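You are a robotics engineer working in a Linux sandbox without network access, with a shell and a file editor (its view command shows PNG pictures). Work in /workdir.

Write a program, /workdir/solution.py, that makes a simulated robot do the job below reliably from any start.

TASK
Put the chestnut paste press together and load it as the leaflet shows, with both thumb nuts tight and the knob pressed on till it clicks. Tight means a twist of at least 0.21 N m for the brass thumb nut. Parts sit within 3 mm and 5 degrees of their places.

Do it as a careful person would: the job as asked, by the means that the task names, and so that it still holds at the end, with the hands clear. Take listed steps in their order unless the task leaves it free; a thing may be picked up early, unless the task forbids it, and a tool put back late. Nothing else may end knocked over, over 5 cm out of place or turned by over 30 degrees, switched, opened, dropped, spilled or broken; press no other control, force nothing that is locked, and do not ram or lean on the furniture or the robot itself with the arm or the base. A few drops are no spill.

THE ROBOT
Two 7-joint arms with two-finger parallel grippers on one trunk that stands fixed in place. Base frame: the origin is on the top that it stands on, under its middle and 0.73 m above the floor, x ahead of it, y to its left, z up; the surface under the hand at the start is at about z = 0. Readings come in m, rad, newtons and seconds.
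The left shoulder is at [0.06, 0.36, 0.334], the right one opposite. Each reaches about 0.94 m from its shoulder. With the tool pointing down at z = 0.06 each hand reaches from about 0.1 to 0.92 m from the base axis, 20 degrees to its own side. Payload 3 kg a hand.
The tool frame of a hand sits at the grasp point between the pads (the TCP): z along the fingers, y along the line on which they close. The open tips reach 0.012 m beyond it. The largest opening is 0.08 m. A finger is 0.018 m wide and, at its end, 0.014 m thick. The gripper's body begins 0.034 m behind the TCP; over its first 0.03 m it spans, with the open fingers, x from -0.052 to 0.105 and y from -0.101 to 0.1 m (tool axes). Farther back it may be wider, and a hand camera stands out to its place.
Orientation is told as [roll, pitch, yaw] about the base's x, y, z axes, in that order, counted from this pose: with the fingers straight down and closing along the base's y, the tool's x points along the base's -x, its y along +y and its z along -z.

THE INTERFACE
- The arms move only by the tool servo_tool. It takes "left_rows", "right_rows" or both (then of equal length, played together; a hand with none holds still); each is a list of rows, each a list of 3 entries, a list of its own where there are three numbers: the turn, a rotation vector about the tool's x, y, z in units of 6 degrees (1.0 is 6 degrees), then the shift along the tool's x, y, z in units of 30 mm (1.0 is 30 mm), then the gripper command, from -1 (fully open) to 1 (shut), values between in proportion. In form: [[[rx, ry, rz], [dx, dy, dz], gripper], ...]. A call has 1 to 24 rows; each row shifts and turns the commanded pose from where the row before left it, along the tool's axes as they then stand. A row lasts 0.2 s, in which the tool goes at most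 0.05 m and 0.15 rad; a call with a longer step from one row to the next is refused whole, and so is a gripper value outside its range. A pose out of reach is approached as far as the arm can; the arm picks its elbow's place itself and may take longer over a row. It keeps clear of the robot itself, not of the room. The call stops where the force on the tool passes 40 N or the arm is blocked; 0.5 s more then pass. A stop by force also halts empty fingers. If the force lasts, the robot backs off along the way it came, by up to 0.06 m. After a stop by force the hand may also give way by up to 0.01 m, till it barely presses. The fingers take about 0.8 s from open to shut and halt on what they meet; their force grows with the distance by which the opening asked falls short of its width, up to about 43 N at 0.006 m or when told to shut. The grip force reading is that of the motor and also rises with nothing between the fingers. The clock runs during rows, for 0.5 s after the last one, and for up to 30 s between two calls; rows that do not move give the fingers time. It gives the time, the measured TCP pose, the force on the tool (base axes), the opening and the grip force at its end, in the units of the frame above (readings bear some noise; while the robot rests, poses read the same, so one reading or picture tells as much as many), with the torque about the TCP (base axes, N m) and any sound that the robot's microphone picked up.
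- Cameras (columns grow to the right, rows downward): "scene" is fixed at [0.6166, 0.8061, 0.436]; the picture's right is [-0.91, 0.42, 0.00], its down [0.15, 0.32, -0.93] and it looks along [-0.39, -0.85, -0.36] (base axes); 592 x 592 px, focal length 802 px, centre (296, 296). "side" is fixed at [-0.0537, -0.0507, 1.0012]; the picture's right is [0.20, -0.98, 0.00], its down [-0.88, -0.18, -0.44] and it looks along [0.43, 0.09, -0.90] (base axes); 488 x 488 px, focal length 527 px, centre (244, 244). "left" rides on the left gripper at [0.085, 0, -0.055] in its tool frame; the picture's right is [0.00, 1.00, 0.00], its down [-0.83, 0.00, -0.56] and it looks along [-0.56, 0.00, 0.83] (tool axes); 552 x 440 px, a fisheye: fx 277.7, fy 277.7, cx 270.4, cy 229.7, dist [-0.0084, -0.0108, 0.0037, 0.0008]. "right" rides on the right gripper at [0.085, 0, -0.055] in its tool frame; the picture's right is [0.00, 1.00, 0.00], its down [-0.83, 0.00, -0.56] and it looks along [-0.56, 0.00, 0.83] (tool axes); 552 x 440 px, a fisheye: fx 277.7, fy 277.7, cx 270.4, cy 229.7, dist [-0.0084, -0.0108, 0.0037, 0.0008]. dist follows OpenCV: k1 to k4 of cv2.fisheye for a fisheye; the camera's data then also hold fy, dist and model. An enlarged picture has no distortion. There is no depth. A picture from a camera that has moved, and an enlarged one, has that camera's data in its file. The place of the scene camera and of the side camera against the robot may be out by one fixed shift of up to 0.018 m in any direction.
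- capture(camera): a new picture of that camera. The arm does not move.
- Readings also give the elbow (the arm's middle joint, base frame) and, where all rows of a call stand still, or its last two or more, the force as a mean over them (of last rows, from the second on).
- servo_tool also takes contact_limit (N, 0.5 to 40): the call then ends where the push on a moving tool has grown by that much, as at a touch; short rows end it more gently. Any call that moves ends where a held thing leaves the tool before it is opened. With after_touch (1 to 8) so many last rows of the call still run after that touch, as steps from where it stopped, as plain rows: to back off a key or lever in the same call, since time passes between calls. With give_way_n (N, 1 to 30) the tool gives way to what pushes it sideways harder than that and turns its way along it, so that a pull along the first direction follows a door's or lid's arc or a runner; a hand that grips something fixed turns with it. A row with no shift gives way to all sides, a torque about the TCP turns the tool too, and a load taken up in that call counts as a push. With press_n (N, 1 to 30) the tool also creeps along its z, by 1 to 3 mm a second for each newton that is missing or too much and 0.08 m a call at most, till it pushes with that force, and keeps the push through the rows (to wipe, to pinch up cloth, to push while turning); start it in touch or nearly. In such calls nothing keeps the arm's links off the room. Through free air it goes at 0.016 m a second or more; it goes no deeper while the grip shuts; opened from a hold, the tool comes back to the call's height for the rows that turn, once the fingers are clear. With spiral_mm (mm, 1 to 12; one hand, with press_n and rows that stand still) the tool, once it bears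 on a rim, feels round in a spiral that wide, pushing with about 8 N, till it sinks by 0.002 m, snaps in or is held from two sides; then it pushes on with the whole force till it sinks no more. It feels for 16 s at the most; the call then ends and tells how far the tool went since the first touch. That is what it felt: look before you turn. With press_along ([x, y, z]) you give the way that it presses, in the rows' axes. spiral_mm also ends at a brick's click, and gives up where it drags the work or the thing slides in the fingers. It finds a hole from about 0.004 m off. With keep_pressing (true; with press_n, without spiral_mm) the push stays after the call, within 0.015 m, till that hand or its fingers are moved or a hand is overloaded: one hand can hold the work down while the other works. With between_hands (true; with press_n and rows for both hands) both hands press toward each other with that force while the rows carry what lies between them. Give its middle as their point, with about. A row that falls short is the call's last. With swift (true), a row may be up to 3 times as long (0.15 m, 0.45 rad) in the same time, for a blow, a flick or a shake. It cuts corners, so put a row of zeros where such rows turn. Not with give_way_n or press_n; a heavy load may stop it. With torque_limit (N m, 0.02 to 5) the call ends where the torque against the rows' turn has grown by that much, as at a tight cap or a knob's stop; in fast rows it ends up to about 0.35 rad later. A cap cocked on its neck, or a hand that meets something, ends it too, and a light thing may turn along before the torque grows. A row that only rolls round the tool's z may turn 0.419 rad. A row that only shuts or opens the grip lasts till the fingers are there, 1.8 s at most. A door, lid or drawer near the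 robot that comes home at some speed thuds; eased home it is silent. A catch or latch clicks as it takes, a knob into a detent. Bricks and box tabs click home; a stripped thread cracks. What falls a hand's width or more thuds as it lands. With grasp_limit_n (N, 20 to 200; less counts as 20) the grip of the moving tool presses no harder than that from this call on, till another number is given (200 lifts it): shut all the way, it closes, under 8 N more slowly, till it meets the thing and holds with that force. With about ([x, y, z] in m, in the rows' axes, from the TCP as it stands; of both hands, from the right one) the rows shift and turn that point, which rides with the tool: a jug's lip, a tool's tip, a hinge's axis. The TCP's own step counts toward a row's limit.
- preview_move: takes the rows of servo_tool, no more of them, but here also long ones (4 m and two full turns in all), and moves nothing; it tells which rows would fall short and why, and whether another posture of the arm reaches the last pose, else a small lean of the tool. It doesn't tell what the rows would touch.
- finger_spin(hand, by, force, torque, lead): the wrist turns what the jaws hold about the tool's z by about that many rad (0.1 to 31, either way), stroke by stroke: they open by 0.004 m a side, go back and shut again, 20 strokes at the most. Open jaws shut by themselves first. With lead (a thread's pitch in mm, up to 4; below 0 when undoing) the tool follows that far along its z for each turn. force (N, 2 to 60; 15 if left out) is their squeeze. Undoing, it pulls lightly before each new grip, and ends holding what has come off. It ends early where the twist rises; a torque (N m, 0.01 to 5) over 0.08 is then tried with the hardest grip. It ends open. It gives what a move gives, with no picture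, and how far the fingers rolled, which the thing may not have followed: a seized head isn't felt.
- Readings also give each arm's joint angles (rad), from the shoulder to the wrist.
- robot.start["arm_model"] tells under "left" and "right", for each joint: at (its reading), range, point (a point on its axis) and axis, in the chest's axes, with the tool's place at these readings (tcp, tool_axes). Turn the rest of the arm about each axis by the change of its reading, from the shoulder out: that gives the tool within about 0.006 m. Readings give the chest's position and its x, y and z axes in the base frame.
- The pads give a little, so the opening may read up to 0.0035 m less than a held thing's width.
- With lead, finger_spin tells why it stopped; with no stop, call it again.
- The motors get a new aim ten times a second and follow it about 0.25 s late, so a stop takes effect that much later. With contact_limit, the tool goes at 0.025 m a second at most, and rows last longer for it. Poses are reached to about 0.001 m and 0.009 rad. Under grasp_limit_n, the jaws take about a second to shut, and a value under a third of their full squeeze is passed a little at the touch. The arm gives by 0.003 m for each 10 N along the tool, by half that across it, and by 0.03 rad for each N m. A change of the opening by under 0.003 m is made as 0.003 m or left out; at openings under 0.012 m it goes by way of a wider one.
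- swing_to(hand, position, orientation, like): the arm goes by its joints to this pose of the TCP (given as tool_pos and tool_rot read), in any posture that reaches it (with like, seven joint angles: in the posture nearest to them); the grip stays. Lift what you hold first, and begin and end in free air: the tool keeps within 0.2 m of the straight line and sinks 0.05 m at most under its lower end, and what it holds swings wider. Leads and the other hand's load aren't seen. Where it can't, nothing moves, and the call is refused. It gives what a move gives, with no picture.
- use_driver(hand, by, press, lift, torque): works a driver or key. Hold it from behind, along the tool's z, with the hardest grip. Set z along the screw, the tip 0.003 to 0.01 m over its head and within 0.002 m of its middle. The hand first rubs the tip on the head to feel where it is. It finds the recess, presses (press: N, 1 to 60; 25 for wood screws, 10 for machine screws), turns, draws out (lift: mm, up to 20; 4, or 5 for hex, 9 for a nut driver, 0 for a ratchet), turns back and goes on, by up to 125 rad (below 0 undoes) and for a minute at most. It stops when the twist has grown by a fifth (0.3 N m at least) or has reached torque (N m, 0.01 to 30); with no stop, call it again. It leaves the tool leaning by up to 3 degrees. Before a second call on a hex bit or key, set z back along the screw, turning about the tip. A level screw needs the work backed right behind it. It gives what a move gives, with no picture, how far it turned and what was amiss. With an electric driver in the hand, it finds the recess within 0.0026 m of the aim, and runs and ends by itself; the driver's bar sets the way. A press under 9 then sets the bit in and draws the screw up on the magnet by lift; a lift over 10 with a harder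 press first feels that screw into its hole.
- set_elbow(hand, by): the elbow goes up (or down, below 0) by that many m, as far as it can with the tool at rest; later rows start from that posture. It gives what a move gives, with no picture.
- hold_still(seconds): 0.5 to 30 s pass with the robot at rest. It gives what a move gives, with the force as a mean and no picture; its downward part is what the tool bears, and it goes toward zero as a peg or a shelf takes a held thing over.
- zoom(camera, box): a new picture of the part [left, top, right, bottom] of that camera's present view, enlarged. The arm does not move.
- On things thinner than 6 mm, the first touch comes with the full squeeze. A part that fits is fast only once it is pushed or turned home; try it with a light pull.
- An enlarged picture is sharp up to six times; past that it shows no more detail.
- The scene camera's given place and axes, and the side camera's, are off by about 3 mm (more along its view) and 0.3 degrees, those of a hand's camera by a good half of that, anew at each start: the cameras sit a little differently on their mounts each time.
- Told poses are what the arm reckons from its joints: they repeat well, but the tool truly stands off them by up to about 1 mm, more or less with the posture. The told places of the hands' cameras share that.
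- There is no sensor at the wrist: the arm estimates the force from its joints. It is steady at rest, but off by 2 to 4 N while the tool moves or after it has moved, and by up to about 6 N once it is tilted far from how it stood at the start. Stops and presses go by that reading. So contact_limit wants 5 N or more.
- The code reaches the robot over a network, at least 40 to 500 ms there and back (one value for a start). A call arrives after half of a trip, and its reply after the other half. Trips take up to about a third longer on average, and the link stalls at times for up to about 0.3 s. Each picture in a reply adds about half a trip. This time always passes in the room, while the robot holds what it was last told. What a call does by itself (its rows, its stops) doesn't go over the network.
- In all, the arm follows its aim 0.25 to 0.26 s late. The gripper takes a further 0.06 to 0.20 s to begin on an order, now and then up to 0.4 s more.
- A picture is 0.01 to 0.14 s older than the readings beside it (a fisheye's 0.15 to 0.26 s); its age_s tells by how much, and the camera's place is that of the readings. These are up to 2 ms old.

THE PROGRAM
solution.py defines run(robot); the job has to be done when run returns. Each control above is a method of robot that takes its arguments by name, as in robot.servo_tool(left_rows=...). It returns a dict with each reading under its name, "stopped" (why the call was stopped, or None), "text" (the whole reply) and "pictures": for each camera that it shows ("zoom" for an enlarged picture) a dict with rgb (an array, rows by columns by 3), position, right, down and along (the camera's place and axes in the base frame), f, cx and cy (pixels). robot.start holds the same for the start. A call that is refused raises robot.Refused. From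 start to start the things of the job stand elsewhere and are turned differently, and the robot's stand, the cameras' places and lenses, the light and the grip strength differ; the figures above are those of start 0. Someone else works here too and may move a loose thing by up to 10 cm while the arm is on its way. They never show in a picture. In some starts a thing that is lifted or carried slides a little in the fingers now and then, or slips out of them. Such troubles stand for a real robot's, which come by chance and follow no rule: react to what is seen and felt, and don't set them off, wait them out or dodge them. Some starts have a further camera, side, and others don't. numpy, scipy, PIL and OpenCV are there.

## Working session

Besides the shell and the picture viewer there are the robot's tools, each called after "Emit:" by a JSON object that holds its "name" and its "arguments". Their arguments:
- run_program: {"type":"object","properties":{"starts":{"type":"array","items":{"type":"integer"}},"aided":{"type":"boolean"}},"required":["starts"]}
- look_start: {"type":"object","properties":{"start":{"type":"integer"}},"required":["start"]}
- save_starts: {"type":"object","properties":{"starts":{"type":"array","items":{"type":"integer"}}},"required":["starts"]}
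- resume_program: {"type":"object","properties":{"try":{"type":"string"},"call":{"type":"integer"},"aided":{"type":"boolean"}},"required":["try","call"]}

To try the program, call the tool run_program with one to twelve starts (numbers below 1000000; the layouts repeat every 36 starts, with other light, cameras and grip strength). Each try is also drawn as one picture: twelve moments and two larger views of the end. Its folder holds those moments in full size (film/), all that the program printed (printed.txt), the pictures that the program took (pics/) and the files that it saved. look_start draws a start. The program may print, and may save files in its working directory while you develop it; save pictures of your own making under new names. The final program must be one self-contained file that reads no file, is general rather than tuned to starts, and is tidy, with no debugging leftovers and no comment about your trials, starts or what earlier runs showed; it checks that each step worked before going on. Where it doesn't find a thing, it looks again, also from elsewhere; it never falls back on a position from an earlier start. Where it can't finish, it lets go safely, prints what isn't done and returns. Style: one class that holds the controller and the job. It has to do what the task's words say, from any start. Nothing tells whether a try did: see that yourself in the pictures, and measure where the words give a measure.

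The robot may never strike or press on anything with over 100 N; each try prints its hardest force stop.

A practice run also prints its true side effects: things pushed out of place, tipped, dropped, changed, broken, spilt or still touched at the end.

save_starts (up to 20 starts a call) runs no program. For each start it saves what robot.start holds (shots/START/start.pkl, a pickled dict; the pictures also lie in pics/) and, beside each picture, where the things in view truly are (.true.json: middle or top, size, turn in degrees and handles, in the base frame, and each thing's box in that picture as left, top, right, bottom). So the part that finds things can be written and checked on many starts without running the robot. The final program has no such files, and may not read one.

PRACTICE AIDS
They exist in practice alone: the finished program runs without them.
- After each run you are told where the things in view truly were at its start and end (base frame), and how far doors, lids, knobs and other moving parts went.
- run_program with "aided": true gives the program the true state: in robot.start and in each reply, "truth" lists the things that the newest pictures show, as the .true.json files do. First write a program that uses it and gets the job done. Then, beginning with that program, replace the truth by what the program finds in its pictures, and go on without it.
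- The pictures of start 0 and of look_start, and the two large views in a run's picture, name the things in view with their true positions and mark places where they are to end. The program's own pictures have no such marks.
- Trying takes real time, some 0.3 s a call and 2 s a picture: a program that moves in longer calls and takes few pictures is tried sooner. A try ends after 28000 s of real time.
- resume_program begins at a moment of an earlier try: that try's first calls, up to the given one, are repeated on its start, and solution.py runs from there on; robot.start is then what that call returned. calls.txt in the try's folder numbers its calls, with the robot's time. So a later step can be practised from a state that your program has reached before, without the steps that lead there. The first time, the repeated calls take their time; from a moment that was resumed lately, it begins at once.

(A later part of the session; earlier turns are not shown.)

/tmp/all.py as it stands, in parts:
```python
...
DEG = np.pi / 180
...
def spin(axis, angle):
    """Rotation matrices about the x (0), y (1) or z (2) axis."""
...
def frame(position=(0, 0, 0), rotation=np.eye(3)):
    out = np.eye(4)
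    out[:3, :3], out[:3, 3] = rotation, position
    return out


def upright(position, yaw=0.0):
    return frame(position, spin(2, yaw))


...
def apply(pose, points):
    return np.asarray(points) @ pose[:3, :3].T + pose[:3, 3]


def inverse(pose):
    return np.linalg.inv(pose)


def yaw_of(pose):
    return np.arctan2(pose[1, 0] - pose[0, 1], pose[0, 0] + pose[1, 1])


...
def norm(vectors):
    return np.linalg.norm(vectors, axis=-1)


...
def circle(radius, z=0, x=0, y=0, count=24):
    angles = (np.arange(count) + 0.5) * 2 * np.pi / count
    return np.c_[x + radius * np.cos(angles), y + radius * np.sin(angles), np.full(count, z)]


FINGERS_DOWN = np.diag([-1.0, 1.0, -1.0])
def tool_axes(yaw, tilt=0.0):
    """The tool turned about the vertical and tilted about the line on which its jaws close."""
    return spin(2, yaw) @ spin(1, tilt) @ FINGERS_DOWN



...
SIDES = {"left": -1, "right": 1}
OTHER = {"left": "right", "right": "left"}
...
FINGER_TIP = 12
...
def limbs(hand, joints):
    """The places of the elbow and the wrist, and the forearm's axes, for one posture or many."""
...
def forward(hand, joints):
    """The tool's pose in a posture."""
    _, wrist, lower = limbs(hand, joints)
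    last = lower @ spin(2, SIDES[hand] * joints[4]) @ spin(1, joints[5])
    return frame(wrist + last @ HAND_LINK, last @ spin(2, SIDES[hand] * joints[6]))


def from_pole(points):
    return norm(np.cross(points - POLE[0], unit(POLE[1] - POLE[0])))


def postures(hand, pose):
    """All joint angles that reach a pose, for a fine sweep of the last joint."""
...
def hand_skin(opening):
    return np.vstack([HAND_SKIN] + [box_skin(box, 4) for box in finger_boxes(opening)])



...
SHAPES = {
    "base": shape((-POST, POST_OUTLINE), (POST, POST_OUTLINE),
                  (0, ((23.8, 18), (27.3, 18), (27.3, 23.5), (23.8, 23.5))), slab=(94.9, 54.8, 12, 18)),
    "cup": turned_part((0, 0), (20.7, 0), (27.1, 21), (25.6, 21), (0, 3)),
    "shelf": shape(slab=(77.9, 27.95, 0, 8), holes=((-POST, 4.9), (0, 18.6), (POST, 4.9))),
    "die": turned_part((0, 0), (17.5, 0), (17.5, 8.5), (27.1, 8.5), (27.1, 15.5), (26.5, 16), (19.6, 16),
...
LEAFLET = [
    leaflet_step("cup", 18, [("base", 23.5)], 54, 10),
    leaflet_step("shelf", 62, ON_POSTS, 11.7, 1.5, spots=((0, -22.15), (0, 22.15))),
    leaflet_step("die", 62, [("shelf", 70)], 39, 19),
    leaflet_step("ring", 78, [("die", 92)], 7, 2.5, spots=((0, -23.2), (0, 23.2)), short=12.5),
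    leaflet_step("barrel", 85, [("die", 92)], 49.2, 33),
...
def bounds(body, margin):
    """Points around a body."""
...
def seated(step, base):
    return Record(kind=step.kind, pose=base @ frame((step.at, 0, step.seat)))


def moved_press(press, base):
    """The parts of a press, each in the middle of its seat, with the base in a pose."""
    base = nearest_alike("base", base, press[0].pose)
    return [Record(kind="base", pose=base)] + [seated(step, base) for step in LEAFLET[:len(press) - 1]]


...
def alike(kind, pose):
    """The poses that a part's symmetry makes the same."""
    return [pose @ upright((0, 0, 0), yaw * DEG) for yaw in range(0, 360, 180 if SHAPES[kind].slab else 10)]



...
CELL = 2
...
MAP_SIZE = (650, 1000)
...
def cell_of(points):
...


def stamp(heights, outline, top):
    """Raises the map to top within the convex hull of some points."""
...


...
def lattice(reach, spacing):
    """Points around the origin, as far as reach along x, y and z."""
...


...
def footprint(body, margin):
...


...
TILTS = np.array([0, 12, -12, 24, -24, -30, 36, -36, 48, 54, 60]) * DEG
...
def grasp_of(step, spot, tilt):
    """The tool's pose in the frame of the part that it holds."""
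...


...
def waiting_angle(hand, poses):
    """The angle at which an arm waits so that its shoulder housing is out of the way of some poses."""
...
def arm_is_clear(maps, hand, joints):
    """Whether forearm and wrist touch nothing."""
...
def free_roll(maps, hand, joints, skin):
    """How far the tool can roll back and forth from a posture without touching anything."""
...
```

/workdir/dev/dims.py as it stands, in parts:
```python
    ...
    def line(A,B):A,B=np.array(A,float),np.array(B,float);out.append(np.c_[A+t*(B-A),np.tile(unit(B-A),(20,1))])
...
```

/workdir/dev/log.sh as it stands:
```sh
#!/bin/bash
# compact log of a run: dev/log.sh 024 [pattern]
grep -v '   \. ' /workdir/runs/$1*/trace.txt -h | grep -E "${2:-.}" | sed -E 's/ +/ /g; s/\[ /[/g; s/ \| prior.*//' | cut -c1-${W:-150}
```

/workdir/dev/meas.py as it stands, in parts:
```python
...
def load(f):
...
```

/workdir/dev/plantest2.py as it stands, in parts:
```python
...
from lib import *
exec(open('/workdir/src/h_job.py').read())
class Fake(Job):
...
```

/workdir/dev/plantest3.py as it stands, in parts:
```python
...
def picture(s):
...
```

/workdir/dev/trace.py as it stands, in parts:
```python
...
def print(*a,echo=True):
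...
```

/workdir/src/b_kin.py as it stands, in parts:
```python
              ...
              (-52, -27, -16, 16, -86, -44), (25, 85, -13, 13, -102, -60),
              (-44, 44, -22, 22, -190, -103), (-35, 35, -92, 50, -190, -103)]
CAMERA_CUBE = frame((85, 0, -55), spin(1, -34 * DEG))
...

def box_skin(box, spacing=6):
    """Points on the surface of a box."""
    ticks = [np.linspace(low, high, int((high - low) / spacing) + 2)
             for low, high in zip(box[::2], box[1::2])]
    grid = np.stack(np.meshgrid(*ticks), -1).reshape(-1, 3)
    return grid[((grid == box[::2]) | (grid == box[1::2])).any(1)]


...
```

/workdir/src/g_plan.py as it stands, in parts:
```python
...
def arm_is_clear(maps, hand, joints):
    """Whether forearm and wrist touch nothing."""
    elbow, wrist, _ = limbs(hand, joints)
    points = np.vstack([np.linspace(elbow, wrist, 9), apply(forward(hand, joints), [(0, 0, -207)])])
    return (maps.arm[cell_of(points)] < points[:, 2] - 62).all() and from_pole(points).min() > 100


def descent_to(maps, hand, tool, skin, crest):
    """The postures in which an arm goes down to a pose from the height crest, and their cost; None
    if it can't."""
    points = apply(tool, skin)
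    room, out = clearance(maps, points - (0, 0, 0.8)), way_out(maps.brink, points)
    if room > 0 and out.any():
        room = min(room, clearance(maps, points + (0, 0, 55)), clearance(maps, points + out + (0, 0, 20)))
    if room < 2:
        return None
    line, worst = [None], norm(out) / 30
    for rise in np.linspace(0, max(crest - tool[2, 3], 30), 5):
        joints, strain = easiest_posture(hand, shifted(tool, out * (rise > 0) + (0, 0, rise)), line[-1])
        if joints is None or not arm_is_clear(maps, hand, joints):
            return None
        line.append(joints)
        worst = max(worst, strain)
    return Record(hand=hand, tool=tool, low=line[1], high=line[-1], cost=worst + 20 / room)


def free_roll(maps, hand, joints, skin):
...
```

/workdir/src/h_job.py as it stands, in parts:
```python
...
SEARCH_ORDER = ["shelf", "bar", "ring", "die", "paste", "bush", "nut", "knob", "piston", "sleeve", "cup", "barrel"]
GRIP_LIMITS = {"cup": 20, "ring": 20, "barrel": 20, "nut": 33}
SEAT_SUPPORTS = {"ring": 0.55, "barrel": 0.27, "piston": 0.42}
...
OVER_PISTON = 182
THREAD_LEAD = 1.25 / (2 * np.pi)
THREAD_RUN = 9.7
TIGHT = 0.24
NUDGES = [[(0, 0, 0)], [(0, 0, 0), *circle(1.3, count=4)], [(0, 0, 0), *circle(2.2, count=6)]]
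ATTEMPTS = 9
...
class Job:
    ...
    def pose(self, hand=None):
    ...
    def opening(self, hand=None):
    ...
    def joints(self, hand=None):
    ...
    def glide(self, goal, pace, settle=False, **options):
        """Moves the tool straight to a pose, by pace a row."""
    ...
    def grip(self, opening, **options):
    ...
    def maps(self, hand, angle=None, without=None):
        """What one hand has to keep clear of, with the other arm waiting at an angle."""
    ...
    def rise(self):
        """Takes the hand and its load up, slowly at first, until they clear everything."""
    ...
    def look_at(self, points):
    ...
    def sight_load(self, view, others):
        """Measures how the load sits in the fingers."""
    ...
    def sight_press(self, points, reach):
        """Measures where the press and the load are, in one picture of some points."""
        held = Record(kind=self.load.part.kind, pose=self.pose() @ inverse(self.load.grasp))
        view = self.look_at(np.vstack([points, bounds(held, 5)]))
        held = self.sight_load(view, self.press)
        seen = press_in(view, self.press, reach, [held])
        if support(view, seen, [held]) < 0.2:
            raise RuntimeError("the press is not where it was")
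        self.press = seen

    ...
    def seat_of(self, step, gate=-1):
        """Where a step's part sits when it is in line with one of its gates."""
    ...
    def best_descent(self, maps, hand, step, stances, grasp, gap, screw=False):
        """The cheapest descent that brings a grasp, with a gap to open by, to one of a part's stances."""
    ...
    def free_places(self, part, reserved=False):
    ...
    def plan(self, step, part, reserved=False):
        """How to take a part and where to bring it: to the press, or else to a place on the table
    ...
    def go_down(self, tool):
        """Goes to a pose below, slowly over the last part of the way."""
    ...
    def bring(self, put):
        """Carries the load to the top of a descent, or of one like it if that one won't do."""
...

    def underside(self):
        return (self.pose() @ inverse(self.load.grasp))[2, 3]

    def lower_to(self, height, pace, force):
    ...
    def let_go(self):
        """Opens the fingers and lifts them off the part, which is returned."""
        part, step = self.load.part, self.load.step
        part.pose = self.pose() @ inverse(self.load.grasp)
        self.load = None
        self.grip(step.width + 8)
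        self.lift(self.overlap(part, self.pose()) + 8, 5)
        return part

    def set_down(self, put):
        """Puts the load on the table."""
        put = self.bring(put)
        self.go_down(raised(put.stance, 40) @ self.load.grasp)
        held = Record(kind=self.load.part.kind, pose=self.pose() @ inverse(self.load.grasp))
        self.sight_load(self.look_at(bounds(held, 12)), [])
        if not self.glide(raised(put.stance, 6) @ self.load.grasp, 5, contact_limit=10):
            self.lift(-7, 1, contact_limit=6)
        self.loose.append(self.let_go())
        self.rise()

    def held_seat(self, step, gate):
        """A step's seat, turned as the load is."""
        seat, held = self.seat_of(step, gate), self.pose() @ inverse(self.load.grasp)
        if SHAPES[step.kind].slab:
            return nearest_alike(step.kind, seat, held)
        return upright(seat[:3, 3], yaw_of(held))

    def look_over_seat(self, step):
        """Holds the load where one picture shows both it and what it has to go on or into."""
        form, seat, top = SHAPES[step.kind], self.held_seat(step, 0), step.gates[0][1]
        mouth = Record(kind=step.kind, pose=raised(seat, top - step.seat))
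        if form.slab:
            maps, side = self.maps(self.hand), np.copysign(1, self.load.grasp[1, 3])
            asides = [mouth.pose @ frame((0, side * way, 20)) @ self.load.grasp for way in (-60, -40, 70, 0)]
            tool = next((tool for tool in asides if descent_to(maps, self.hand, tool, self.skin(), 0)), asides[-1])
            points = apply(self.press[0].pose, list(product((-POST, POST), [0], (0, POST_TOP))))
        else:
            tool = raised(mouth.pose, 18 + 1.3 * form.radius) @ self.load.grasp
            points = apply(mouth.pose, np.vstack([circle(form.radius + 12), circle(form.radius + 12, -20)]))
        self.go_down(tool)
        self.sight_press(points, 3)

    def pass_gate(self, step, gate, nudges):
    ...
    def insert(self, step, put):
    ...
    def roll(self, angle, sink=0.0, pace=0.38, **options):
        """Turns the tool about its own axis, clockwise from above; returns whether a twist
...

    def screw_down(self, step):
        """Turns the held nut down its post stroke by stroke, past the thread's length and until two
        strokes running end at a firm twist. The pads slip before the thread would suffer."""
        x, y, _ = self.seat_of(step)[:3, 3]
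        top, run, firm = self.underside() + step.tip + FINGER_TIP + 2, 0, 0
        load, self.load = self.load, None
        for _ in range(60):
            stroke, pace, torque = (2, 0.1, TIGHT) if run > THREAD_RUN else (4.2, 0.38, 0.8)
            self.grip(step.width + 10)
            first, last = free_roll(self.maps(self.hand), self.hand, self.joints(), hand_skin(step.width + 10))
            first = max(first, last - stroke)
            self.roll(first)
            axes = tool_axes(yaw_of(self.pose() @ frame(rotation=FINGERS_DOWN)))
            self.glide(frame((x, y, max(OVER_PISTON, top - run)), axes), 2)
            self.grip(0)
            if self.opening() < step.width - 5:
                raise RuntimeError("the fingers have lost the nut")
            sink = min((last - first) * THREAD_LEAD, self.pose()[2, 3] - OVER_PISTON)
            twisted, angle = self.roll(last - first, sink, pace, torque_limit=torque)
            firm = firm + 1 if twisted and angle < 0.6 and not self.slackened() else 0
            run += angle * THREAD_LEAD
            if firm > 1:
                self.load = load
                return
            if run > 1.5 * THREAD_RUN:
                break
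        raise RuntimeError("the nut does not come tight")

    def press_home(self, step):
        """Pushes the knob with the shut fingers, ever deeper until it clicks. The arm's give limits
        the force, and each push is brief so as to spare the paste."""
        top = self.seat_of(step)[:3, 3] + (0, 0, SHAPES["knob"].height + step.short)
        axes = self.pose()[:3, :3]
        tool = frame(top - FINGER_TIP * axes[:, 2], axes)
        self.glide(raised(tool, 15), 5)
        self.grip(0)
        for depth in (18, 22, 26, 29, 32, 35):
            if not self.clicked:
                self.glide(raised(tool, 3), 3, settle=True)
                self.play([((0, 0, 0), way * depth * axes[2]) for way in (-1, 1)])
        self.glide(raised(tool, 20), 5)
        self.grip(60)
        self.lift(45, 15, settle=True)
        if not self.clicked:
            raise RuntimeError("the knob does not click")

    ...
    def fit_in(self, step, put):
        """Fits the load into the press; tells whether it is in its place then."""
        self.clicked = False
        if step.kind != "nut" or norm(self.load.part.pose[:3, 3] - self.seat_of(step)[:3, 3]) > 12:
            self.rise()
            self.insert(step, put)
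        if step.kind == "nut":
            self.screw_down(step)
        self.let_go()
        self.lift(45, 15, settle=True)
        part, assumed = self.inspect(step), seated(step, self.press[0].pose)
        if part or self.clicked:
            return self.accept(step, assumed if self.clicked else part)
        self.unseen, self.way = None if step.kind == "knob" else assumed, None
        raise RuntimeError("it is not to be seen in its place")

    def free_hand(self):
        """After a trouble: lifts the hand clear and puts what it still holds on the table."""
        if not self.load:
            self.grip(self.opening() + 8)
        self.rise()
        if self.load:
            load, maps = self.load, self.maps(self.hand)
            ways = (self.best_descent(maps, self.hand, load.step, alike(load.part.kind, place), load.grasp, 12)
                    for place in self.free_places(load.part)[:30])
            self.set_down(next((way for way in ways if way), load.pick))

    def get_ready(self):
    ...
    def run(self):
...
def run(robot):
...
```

```bash
cd /workdir
dev/e <<'EOF'
sub('B','''(-44, 44, -22, 22, -190, -103), (-35, 35, -92, 50, -190, -103)]''','''(-44, 44, -22, 22, -190, -103), (-35, 35, -44, 44, -190, -145), (-35, 35, -92, 92, -145, -103)]''')
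sub('G','''    """Whether forearm and wrist touch nothing."""
    elbow, wrist, _ = limbs(hand, joints)
    points = np.vstack([np.linspace(elbow, wrist, 9), apply(forward(hand, joints), [(0, 0, -207)])])
    return (maps.arm[cell_of(points)] < points[:, 2] - 62).all() and from_pole(points).min() > 100
''','''    """Whether the forearm, the bulge at its side and the wrist touch nothing."""
    elbow, wrist, lower = limbs(hand, joints)
    spine = np.vstack([np.linspace(elbow, wrist, 9), apply(forward(hand, joints), [(0, 0, -207)])])
    bulge = [(0, 80 * SIDES[hand], z) for z in (0, -60, -120)]
    points = np.vstack([spine, apply(frame(wrist, lower @ spin(2, SIDES[hand] * joints[4])), bulge)])
    return (maps.arm[cell_of(points)] < points[:, 2] - 62).all() and from_pole(spine).min() > 100
''')
sub('G','''        worst = max(worst, strain)
    return Record(''','''        worst = max(worst, strain)
    if not arm_is_clear(maps, hand, nearest_posture(hand, tool, line[-1])):
        return None
    return Record(''')
sub('B','''def box_skin(box''','''def nearest_posture(hand, pose, joints):
    found = postures(hand, pose)
    return found[norm(found - joints).argmin()]


def box_skin(box''')
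sub('H','''        self.go_down(tool)
        self.sight_press(points, 3)
''','''        self.go_down(tool)
        self.sight_press(points, 8 if form.slab else 3)
''')
sub('H','''        self.bring(put)
        self.sight_press(bounds(self.press[0], 0), 8)
''','''        """Leads the load into its seat. From high above, a slab hides the press."""
        self.bring(put)
        if SHAPES[step.kind].slab:
            self.sight_load(self.look_at(bounds(self.held(), 12)), [])
        else:
            self.sight_press(bounds(self.press[0], 0), 8)
''')
sub('H','''        held = Record(kind=self.load.part.kind, pose=self.pose() @ inverse(self.load.grasp))
        self.sight_load(self.look_at(bounds(held, 12)), [])
''','''        self.sight_load(self.look_at(bounds(self.held(), 12)), [])
''')
sub('H','''        held = Record(kind=self.load.part.kind, pose=self.pose() @ inverse(self.load.grasp))
        view = self.look_at(np.vstack([points, bounds(held, 5)]))
''','''        view = self.look_at(np.vstack([points, bounds(self.held(), 5)]))
''')
sub('H','''    def underside(self):
        return (self.pose() @ inverse(self.load.grasp))[2, 3]
''','''    def held(self):
        return Record(kind=self.load.part.kind, pose=self.pose() @ inverse(self.load.grasp))

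    def underside(self):
        return self.held().pose[2, 3]
''')
sub('H','''        part.pose = self.pose() @ inverse(self.load.grasp)
        self.load = None
''','''        part.pose, self.load = self.held().pose, None
''')
sub('H','''self.seat_of(step, gate), self.pose() @ inverse(self.load.grasp)''','''self.seat_of(step, gate), self.held().pose''')
sub('H','''            ways = (self.best_descent(maps, self.hand, load.step, alike(load.part.kind, place), load.grasp, 12)
                    for place in self.free_places(load.part)[:30])
            self.set_down(next((way for way in ways if way), load.pick))
''','''            stances = [stance for place in self.free_places(load.part)[:40] for stance in alike(load.part.kind, place)]
            self.set_down(self.best_descent(maps, self.hand, load.step, stances, load.grasp, 12) or load.pick)
''')
import re
s=open('/workdir/src/h_job.py').read()
a=s.index('    def screw_down(self, step):');b=s.index('    def press_home')
sub('H',s[a:b],'''    def stroke(self, step, height, angle, pace, torque):
        """Grips the nut anew at a height and turns it on; returns what roll does."""
        self.grip(step.width + 10)
        first, last = free_roll(self.maps(self.hand), self.hand, self.joints(), hand_skin(step.width + 10))
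        angle = min(angle, last - first)
        self.roll(min(last - angle, 0))
        x, y, _ = self.seat_of(step)[:3, 3]
        axes = tool_axes(yaw_of(self.pose() @ frame(rotation=FINGERS_DOWN)))
        self.glide(frame((x, y, max(height, OVER_PISTON)), axes), 2)
        self.grip(0)
        if self.opening() > step.width - 5:
            sink = min(angle * THREAD_LEAD, self.pose()[2, 3] - OVER_PISTON)
            result = self.roll(angle, sink, pace, torque_limit=torque)
            if self.opening() > step.width - 5:
                return result
        raise RuntimeError("the fingers have lost the nut")

    def screw_down(self, step, thread):
        """Turns the held nut down its post: fast over most of the thread that it surely has before it,
        then slowly until three strokes running end at a twist. After each twist comes a short stroke
        in which the pads slip, which they do past tight and well before the thread would suffer."""
        top, turn, firm = self.underside() + step.tip + FINGER_TIP + 2, 0, 0
        load, self.load, self.unseen = self.load, None, seated(step, self.press[0].pose)
        for _ in range(120):
            height, free = top - turn * THREAD_LEAD, thread - 3 - turn
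            twisted, angle = self.stroke(step, height, *((min(free, 4.2), 0.38, JAMMED) if free > 1 else (2, 0.1, TIGHT)))
            turn += angle + (self.stroke(step, height, 0.7, 0.2, JAMMED)[1] if twisted else 0)
            firm = firm + 1 if twisted and angle < 0.6 and turn > thread else 0
            if firm == 3:
                self.load = load
                return
            if turn > 1.5 * THREAD:
                break
        raise RuntimeError("the nut does not come tight")

''')
sub('H','''THREAD_RUN = 9.7
TIGHT = 0.24
''','''THREAD = 6 * 2 * np.pi
TIGHT, JAMMED = 0.24, 0.8
''')
sub('H','''"nut": 33}''','''"nut": 36}''')
sub('H','''        if step.kind != "nut" or norm(self.load.part.pose[:3, 3] - self.seat_of(step)[:3, 3]) > 12:
            self.rise()
            self.insert(step, put)
        if step.kind == "nut":
            self.screw_down(step)
''','''        on_post = step.kind == "nut" and norm(self.load.part.pose[:3, 3] - self.seat_of(step)[:3, 3]) < 12
        if not on_post:
            self.rise()
            self.insert(step, put)
        if step.kind == "nut":
            self.screw_down(step, 0 if on_post else THREAD)
''')
EOF
cat dev/plantest3.py; cat dev/par.sh; cat dev/build.sh
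```

```text
# offline on real surveyed rooms
from at import *
def first(st):
    if os.path.exists(f'/workdir/dev/room{st}.pkl'):s=Fake(1);s.__dict__.update(pickle.load(open(f'/workdir/dev/room{st}.pkl','rb')));return s
    return Fake(st)
def rehearse(s,until=None,limit=13):
    for step in list(s.to_do):
        if step.kind==until:return
        for k in range(8):
            parts=[part for part in s.loose if part.kind==step.kind]
            p=min((s.plan(step,part) for part in parts),key=lambda p:p.cost);part=parts[0]
            if p.cost==np.inf or crampedness(s.press[0].pose)>1:
                t0=time.time()
                p=s.plan_room(step,parts[0],s.tracks()+s.clearings(parts[0])*int(p.cost==np.inf)) or p;print(f'ROOM({step.kind},{time.time()-t0:.0f}s)',end=' ')
                if p.cost==np.inf:print(step.kind,'NONE',part.pose[:2,3].round(),end=', ');s.loose=[q for q in s.loose if q is not part];break
            h=p.pick.hand;s.r='';s.w=step.width+12;s.load=None;s.use(h,p.angle);s.swing(p.pick.high)
            if not p.part:
                print(f"drag {h[0]}{lean_of(p.pick.tool@frame(rotation=FINGERS_DOWN))/DEG:.0f} {p.cost:.0f} {p.way[:2].round()} -> {p.end[:2,3].round()} {yaw_of(p.end)/DEG:.0f} [{s.r}]",end=', ');s.press=moved_press(s.press,p.end);continue
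            part=p.part;s.loose=[q for q in s.loose if q is not part]
            s.load=Record(part=part,grasp=p.put.grasp);s.swing(p.put.high);s.load=None
            if p.cost>limit or 'X' in s.r or part.kind!=step.kind:print(f"{part.kind} {h[0]}{lean_of(p.pick.tool@frame(rotation=FINGERS_DOWN))/DEG:.0f} {p.pick.cost:.0f}+{p.put.cost:.0f}{'' if p.final else 'R'} [{s.r}]",end=', ')
            if p.final:break
            part.pose=p.put.stance;s.loose.append(part)
        part.pose=s.seat_of(step);s.press.append(part);s.to_do.pop(0)
def picture(s):
    H=np.maximum(s.room.heights,robot_heights())
    for p in s.loose+s.press:stamp_part(H,p.kind,p.pose)
    return cv2.applyColorMap((np.sqrt(np.clip(H,0,300)/300)*255).astype(np.uint8),cv2.COLORMAP_TURBO)[100:530,150:900][::-1,::-1,::-1].copy()
if __name__=='__main__':
  for st in map(int,sys.argv[1:]):
    s=first(st%100);t0=time.time();print(st,end=': ')
    if st>=100:
        rng=np.random.default_rng(st);P=[p for p in s.loose if p.kind not in('shelf','bar','sleeve')];X=[p.pose[:2,3].copy() for p in P]
        for p,i in zip(P,rng.permutation(len(P))):p.pose=p.pose.copy();p.pose[:2,3]=X[i]
    rehearse(s,limit=13 if st<100 else 35);print('%.0fs'%(time.time()-t0),flush=True)
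#!/bin/bash
export OMP_NUM_THREADS=1 OPENBLAS_NUM_THREADS=1
cd /workdir/dev; python3 $1 $2 > /tmp/a.txt 2>&1 & python3 $1 $3 > /tmp/b.txt 2>&1; wait; cat /tmp/a.txt /tmp/b.txt
#!/bin/bash
cd /workdir
if [ "$1" = final ]; then cat src/*.py > solution.py; else cat src/*.py dev/trace.py > solution.py; fi
if [ -n "$2" ]; then python3 -c "
import base64,sys
s=open('solution.py').read();open('solution.py','w').write(s.replace('RESUME=None','RESUME=%r'%base64.b64encode(open('$2','rb').read())))"; fi
python3 -c "compile(open('solution.py').read(),'s','exec')"
```

```bash
cd /workdir && sed -i 's/s\.held\b/s.kept/g' dev/trace.py && grep -n "def state" -A6 dev/rep.py; dev/build.sh; time dev/par.sh plantest3.py "0 1 2 3 4 5 6 7 8 9 10" "12 14 15 16 17 18 19"
```

```text
18:def state(run,n):
19-    import zlib;return pickle.loads(zlib.decompress(open(f'{rundir(run)}/state{n}.z','rb').read()))[1]
Still running in the background as job /tmp/bash_jobs.1000/ed33934c41fd (pid 5581).
```

```bash
cd /workdir && sed -i "s/    import zlib;return pickle.loads(zlib.decompress(open(f'{rundir(run)}\/state{n}.z','rb').read()))\[1\]/    import zlib;return {k:v for k,v in pickle.loads(zlib.decompress(open(f'{rundir(run)}\/state{n}.z','rb').read()))[1].items() if k!='held'}/" dev/rep.py; cat /tmp/a.txt /tmp/b.txt; ls dev/room*.pkl
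```

```text
0: piston l24 1+1R [111], 38s
1: bar r24 3+1R [121], 37s
2: cup r12 1+2R [121], 37s
3: cup l12 2+1R [111], shelf l30 3+1R [211], 33s
4: die l24 1+1R [121], nut l30 6+2R [222], 46s
5: cup l24 1+1R [121], die r12 1+1R [111], piston r30 3+1R [211], 46s
6: cup r0 2+1R [121], shelf l36 3+1R [211], sleeve l48 1+9 [211], ROOM(nut,117s) nut NONE [541.  65.], 181s
7: 23s
8: bar l24 2+1R [11], nut l36 3+1R [221], 52s
9: die r24 2+1R [111], 30s
12: shelf r12 1+1R [111], bar l24 2+1R [11], 29s
14: shelf r0 1+11 [221], die l36 5+1R [121], piston l30 2+1R [111], nut r48 4+2R [11], 45s
15: ring r24 3+1R [11], 43s
16: cup r24 5+1R [22], shelf r12 2+1R [111], bush l24 1+1R [111], knob r12 11+1 [111], 55s
17: die l12 6+10 [121], ring l12 2+10 [11], paste l36 4+2R [211], piston r48 3+2R [211], 40s
18: cup r0 4+1R [22], shelf l12 4+1R [212], sleeve l0 1+1R [211], 59s
dev/room10.pkl
dev/room11.pkl
dev/room3.pkl
dev/room4.pkl
dev/room5.pkl
dev/room6.pkl
dev/room7.pkl
dev/room8.pkl
dev/room9.pkl
```

```bash
cd /workdir && grep -E "^(10|19)" /tmp/a.txt /tmp/b.txt; W=130 dev/log.sh 045_start6 "PLAN (nut|ROOM|knob)"; dev/py <<'EOF'
from plantest3 import *
s=first(6);print([(p.kind,p.pose[:2,3].round()) for p in s.press+s.loose if p.kind in('base','nut')])
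ims=[picture(s),picture(first(10)),picture(first(19))]
Image.fromarray(np.vstack(ims)).save('/workdir/pics/a.png')
EOF
```

```text
/tmp/a.txt:10: shelf l30 4+1R [211], sleeve l0 1+1R [11], bush l36 4+1R [11], knob l30 3+1R [221], 66s
/tmp/b.txt:19: cup r30 2+1R [121], ROOM(nut,556s) drag l72 10 [50. 33.] -> [311.  45.] -76 [11], nut l12 1+1R [111], 611s
#574 974s PLAN nut cost 10.6 right tilt 0 pick 1.4 put 9.2 cpu 0
#574 974s PLAN nut cost 10.2 right tilt 0 pick 1.0 put 9.2 cpu 1
#904 1398s PLAN nut cost 3.0 right tilt 0 pick 1.4 put 1.6 cpu 1
#1013 1588s PLAN knob cost 1.4 right tilt 0 pick 0.7 put 0.7 cpu 1
[('base', array([286., 318.])), ('nut', array([541.,  65.])), ('nut', array([347., -80.]))]
```

View /workdir/pics/a.png

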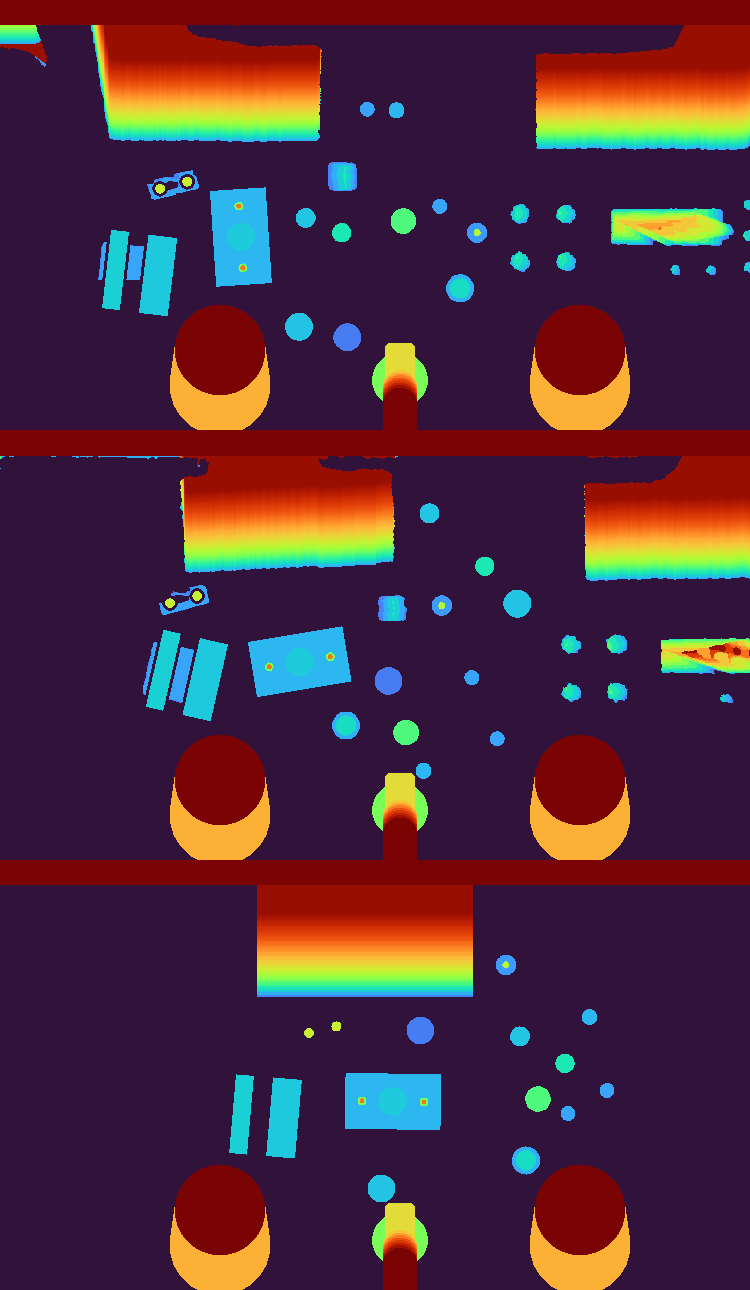

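```bash
cd /workdir && dev/e <<'EOF'
sub('G','''    """Whether the forearm, the bulge at its side and the wrist touch nothing."""
    elbow, wrist, lower = limbs(hand, joints)
    spine = np.vstack([np.linspace(elbow, wrist, 9), apply(forward(hand, joints), [(0, 0, -207)])])
    bulge = [(0, 80 * SIDES[hand], z) for z in (0, -60, -120)]
    points = np.vstack([spine, apply(frame(wrist, lower @ spin(2, SIDES[hand] * joints[4])), bulge)])
    return (maps.arm[cell_of(points)] < points[:, 2] - 62).all() and from_pole(spine).min() > 100
''','''    """Whether forearm and wrist touch nothing, and the bulge at their side nothing in the room."""
    elbow, wrist, lower = limbs(hand, joints)
    spine = np.vstack([np.linspace(elbow, wrist, 9), apply(forward(hand, joints), [(0, 0, -207)])])
    bulge = wrist + FOREARM_BULGE * (1, SIDES[hand], 1) @ (lower @ spin(2, SIDES[hand] * joints[4])).T
    under = maps.arm[cell_of(bulge)]
    return ((maps.arm[cell_of(spine)] < spine[:, 2] - 62).all() and from_pole(spine).min() > 100
            and ((under < bulge[:, 2] - 58) | np.isin(under, IDLE_ARM_TOPS)).all())
''')
sub('B','''PARKED = ''','''FOREARM_BULGE = np.array([(0, 80, 0), (0, 80, -60), (0, 70, -120)])
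PARKED = ''')
sub('D','''HOLDER_TOP = 14
''','''HOLDER_TOP = 14
IDLE_ARM_TOPS = (420, 700)
''')
sub('D','''y - dy)]), 420)
    stamp(heights, circle(90, 0, x, y), 700)''','''y - dy)]), IDLE_ARM_TOPS[0])
    stamp(heights, circle(90, 0, x, y), IDLE_ARM_TOPS[1])''')
EOF
dev/py <<'EOF'
from plantest3 import *
for st in (6,19):
    s=first(st);s.loose=[p for p in s.loose if p.kind in('nut','knob')];s.press=moved_press([s.press[0]]*12,s.press[0].pose);s.to_do=LEAFLET[11:]
    for step in LEAFLET[11:13]:
        for p in s.loose:
            if p.kind=='nut':
                t=time.time();pl=s.plan(step,p);print(st,p.pose[:2,3],s.seat_of(step)[:2,3],pl.cost,pl.cost<99 and (pl.pick.hand,pl.pick.cost,pl.put.cost,pl.final),time.time()-t)
EOF
```

```text
6 [541.43  65.34] [224.11 314.17] 10.652481851820767 ('right', np.float64(1.4527701278040115), np.float64(9.199711724016755), True) 0.5545401573181152
6 [347.19 -79.57] [224.11 314.17] 10.237177021688565 ('right', np.float64(1.0374652976718095), np.float64(9.199711724016755), True) 0.7187151908874512
6 [541.43  65.34] [347.84 322.32] 3.6079114094856917 ('right', np.float64(1.4527701278040115), np.float64(2.15514128168168), True) 1.2087516784667969
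6 [347.19 -79.57] [347.84 322.32] 3.1926065793534897 ('right', np.float64(1.0374652976718095), np.float64(2.15514128168168), True) 1.3884215354919434
19 [ 253. -336.] [278.08  75.99] 3.0516448082392316 ('left', np.float64(0.7036752547426505), np.float64(2.347969553496581), True) 0.7804205417633057
19 [ 299. -414.] [278.08  75.99] 29.78827194909589 ('left', np.float64(1.3743306133241808), np.float64(10.103241003859168), False) 6.0472328662872314
19 [ 253. -336.] [275.92 -47.99] 2.356738854175184 ('left', np.float64(0.7036752547426505), np.float64(1.6530635994325336), True) 0.770784854888916
19 [ 299. -414.] [275.92 -47.99] 29.11535546322265 ('left', np.float64(1.3743306133241808), np.float64(10.103241003859168), False) 6.128638505935669
```

```bash
cd /workdir && dev/py <<'EOF'
from plantest3 import *
import cProfile,pstats
s=first(19);s.loose=[p for p in s.loose if p.kind in('nut','knob')];s.press=moved_press([s.press[0]]*13,s.press[0].pose);s.to_do=LEAFLET[12:]
step=LEAFLET[12];p=[p for p in s.loose if p.kind=='nut'][1];s.loose=[q for q in s.loose if q is p or q.kind=='knob']
P=s.free_places(p);print([tuple(x[:2,3].astype(int).tolist()) for x in P[:12]])
for h in SIDES:
    m=s.maps(h,waiting_angle(OTHER[h],[p.pose]),p)
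    for t in TILTS:
        w=s.best_descent(m,h,step,alike('nut',p.pose),grasp_of(step,(0,0),t),12)
        if w:
            W=[s.best_descent(m,h,step,alike('nut',x),grasp_of(step,(0,0),t),12) for x in P[:12]]
            print(h,round(t/DEG),round(w.cost,1),[x and round(float(x.cost),1) for x in W])
cProfile.run('s.plan(step,p)','/tmp/pr');pstats.Stats('/tmp/pr').sort_stats('cumtime').print_stats(14)
EOF
```

```text
[(390, 0), (420, 0), (390, -30), (390, 30), (420, 30), (420, -30), (390, 60), (390, -60), (420, -60), (450, 0), (450, 30), (450, -30)]
left 12 1.4 [None, 1.0, 1.4, None, 1.1, 1.0, None, 1.0, 1.0, None, None, None]
left -12 1.2 [None, None, 1.1, None, None, None, None, 1.0, None, None, None, None]
left 24 1.5 [1.0, 1.5, 1.0, 1.0, 1.5, 1.5, 1.1, 1.0, 1.5, None, None, None]
left -24 0.9 [3.4, None, 1.5, 3.4, None, None, 2.1, 1.5, None, None, None, None]
left -30 0.9 [3.5, None, 3.4, 3.5, None, None, 3.5, 3.4, None, None, None, None]
left 36 1.4 [1.5, None, 1.5, 1.5, None, None, 1.5, 1.5, None, None, 11.0, 10.1]
left 48 1.5 [None, None, None, None, None, None, None, 5.1, None, None, None, None]
left 54 1.7 [None, None, None, None, None, None, None, 5.1, None, None, None, None]
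right 24 2.0 [1.0, 1.5, 1.0, 1.0, 1.5, 1.5, 1.0, 1.1, 1.5, None, None, None]
right -24 2.1 [3.4, None, 2.1, 3.4, None, None, 1.5, 2.1, None, None, None, None]
right -30 1.7 [3.5, None, 3.5, 3.4, None, None, 3.4, 3.5, None, None, None, None]
right 36 1.2 [1.5, None, 1.5, 1.5, None, None, 1.5, 1.5, None, 10.5, None, 11.0]
right 48 0.9 [None, None, None, None, None, None, None, 9.4, None, None, None, None]
right 54 0.8 [None, None, None, None, None, None, None, 9.1, None, None, None, None]
Mon Jan  4 03:56:01 2027    /tmp/pr

         2980082 function calls in 7.048 seconds

   Ordered by: cumulative time
   List reduced from 198 to 14 due to restriction <14>

   ncalls  tottime  percall  cumtime  percall filename:lineno(function)
        1    0.000    0.000    7.048    7.048 {built-in method builtins.exec}
        1    0.001    0.001    7.048    7.048 <string>:1(<module>)
        1    0.000    0.000    7.047    7.047 <string>:366(plan)
       25    0.002    0.000    6.913    0.277 <string>:380(leg)
      113    0.002    0.000    6.903    0.061 <string>:374(descent)
      113    0.012    0.000    6.529    0.058 <string>:344(best_descent)
     4068    0.162    0.000    6.102    0.001 /tmp/all.py:1029(descent_to)
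     2982    0.138    0.000    2.797    0.001 /tmp/all.py:173(easiest_posture)
     3336    1.007    0.000    2.368    0.001 /tmp/all.py:145(postures)
     4826    0.749    0.000    2.256    0.000 /tmp/all.py:492(clearance)
    11069    0.870    0.000    1.089    0.000 /tmp/all.py:429(cell_of)
    75628    0.764    0.000    0.764    0.000 {method 'reduce' of 'numpy.ufunc' objects}
    79427    0.702    0.000    0.754    0.000 /tmp/all.py:22(spin)
     2940    0.062    0.000    0.681    0.000 /tmp/all.py:1019(arm_is_clear)
```

```bash
cd /workdir && dev/e <<'EOF'
sub('G','''def free_places(kind, taken):
    """Poses in which a part can stand on the table, well clear of the cells that are taken."""
    crowded = grown(taken, 12)
    places = lattice((150, 480, 0), 30) + (390, 0, 0)
    poses = [upright(place, yaw * DEG) for place in places[norm((places - (400, 0, 0)) * (1.5, 1, 0)).argsort()]
''','''def free_places(kind, taken, tall):
    """Poses in which a part can stand on the table, well clear of the cells that are taken. Those
    come first that lie between the arms and away from the tall cells."""
    crowded = grown(taken, 12)
    places = lattice((150, 480, 0), 30) + (390, 0, 0)
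    rank = norm((places - (400, 0, 0)) * (1.5, 1, 0)) - 2 * np.minimum(distances(tall)[cell_of(places)], 150)
    poses = [upright(place, yaw * DEG) for place in places[rank.argsort()]
''')
sub('D','''def grown(mask, margin):
    return cv2.distanceTransform((~mask).astype(np.uint8), cv2.DIST_L2, 5) <= margin / CELL
''','''def distances(mask):
    return CELL * cv2.distanceTransform((~mask).astype(np.uint8), cv2.DIST_L2, 5)


def grown(mask, margin):
    return distances(mask) <= margin
''')
sub('H','''        return free_places(part.kind, taken)
''','''        return free_places(part.kind, taken, (self.room.heights > 50) | footprint(self.press[0], 0))
''')
sub('H','''self.free_places(part, reserved)[:90 if SHAPES[part.kind].slab else 12]:''','''self.free_places(part, reserved)[slice(90) if SHAPES[part.kind].slab else slice(0, 48, 4)]:''')
EOF
dev/py <<'EOF'
from plantest3 import *
print(distances(np.zeros(MAP_SIZE,bool)).min())
EOF
time dev/par.sh plantest3.py "0 1 2 3 4 5 6 7 8" "9 10 12 14 15 16 17 18 19"
```

```text
inf
0: 33s
1: bar r24 3+1R [121], 38s
2: cup r12 1+1R [121], 36s
3: cup l12 2+1R [111], shelf l30 3+1R [211], 34s
4: die r24 2+1R [111], nut l30 6+1R [222], 54s
5: cup l12 2+1R [121], piston r30 3+1R [211], 48s
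6: shelf l36 3+1R [211], sleeve l0 2+1R [211], 55s
7: 23s
8: bar l24 2+1R [11], nut l36 3+1R [221], 56s
9: die r24 2+1R [111], 33s
10: sleeve l0 1+1R [11], bush l36 4+1R [11], knob l30 3+1R [221], 60s
12: bar l24 2+1R [11], 31s
14: shelf r0 1+11 [221], piston l30 2+1R [111], nut l24 4+1R [122], 46s
15: 22s
16: cup r24 5+1R [21], shelf r0 10+10 [111], knob r12 11+1 [111], 53s
17: die l12 6+10 [121], ring l12 2+10 [11], paste l36 4+1R [211], piston r48 3+1R [111], 52s
18: shelf l12 4+1R [212], sleeve l0 1+1R [212], 53s
19: cup r30 2+1R [121], nut l12 1+1R [11], 58s/tmp/all.py:426: RuntimeWarning: overflow encountered in multiply
  return CELL * cv2.distanceTransform((~mask).astype(np.uint8), cv2.DIST_L2, 5)

real	6m48.203s
user	12m53.624s
sys	0m6.471s
```

```bash
cd /workdir && dev/e <<'EOF'
sub('D','''    return CELL * cv2.distanceTransform((~mask).astype(np.uint8), cv2.DIST_L2, 5)
''','''    return CELL * cv2.distanceTransform((~mask).astype(np.uint8), cv2.DIST_L2, 5).clip(0, sum(MAP_SIZE))
''')
EOF
```

```text
(no output)
```

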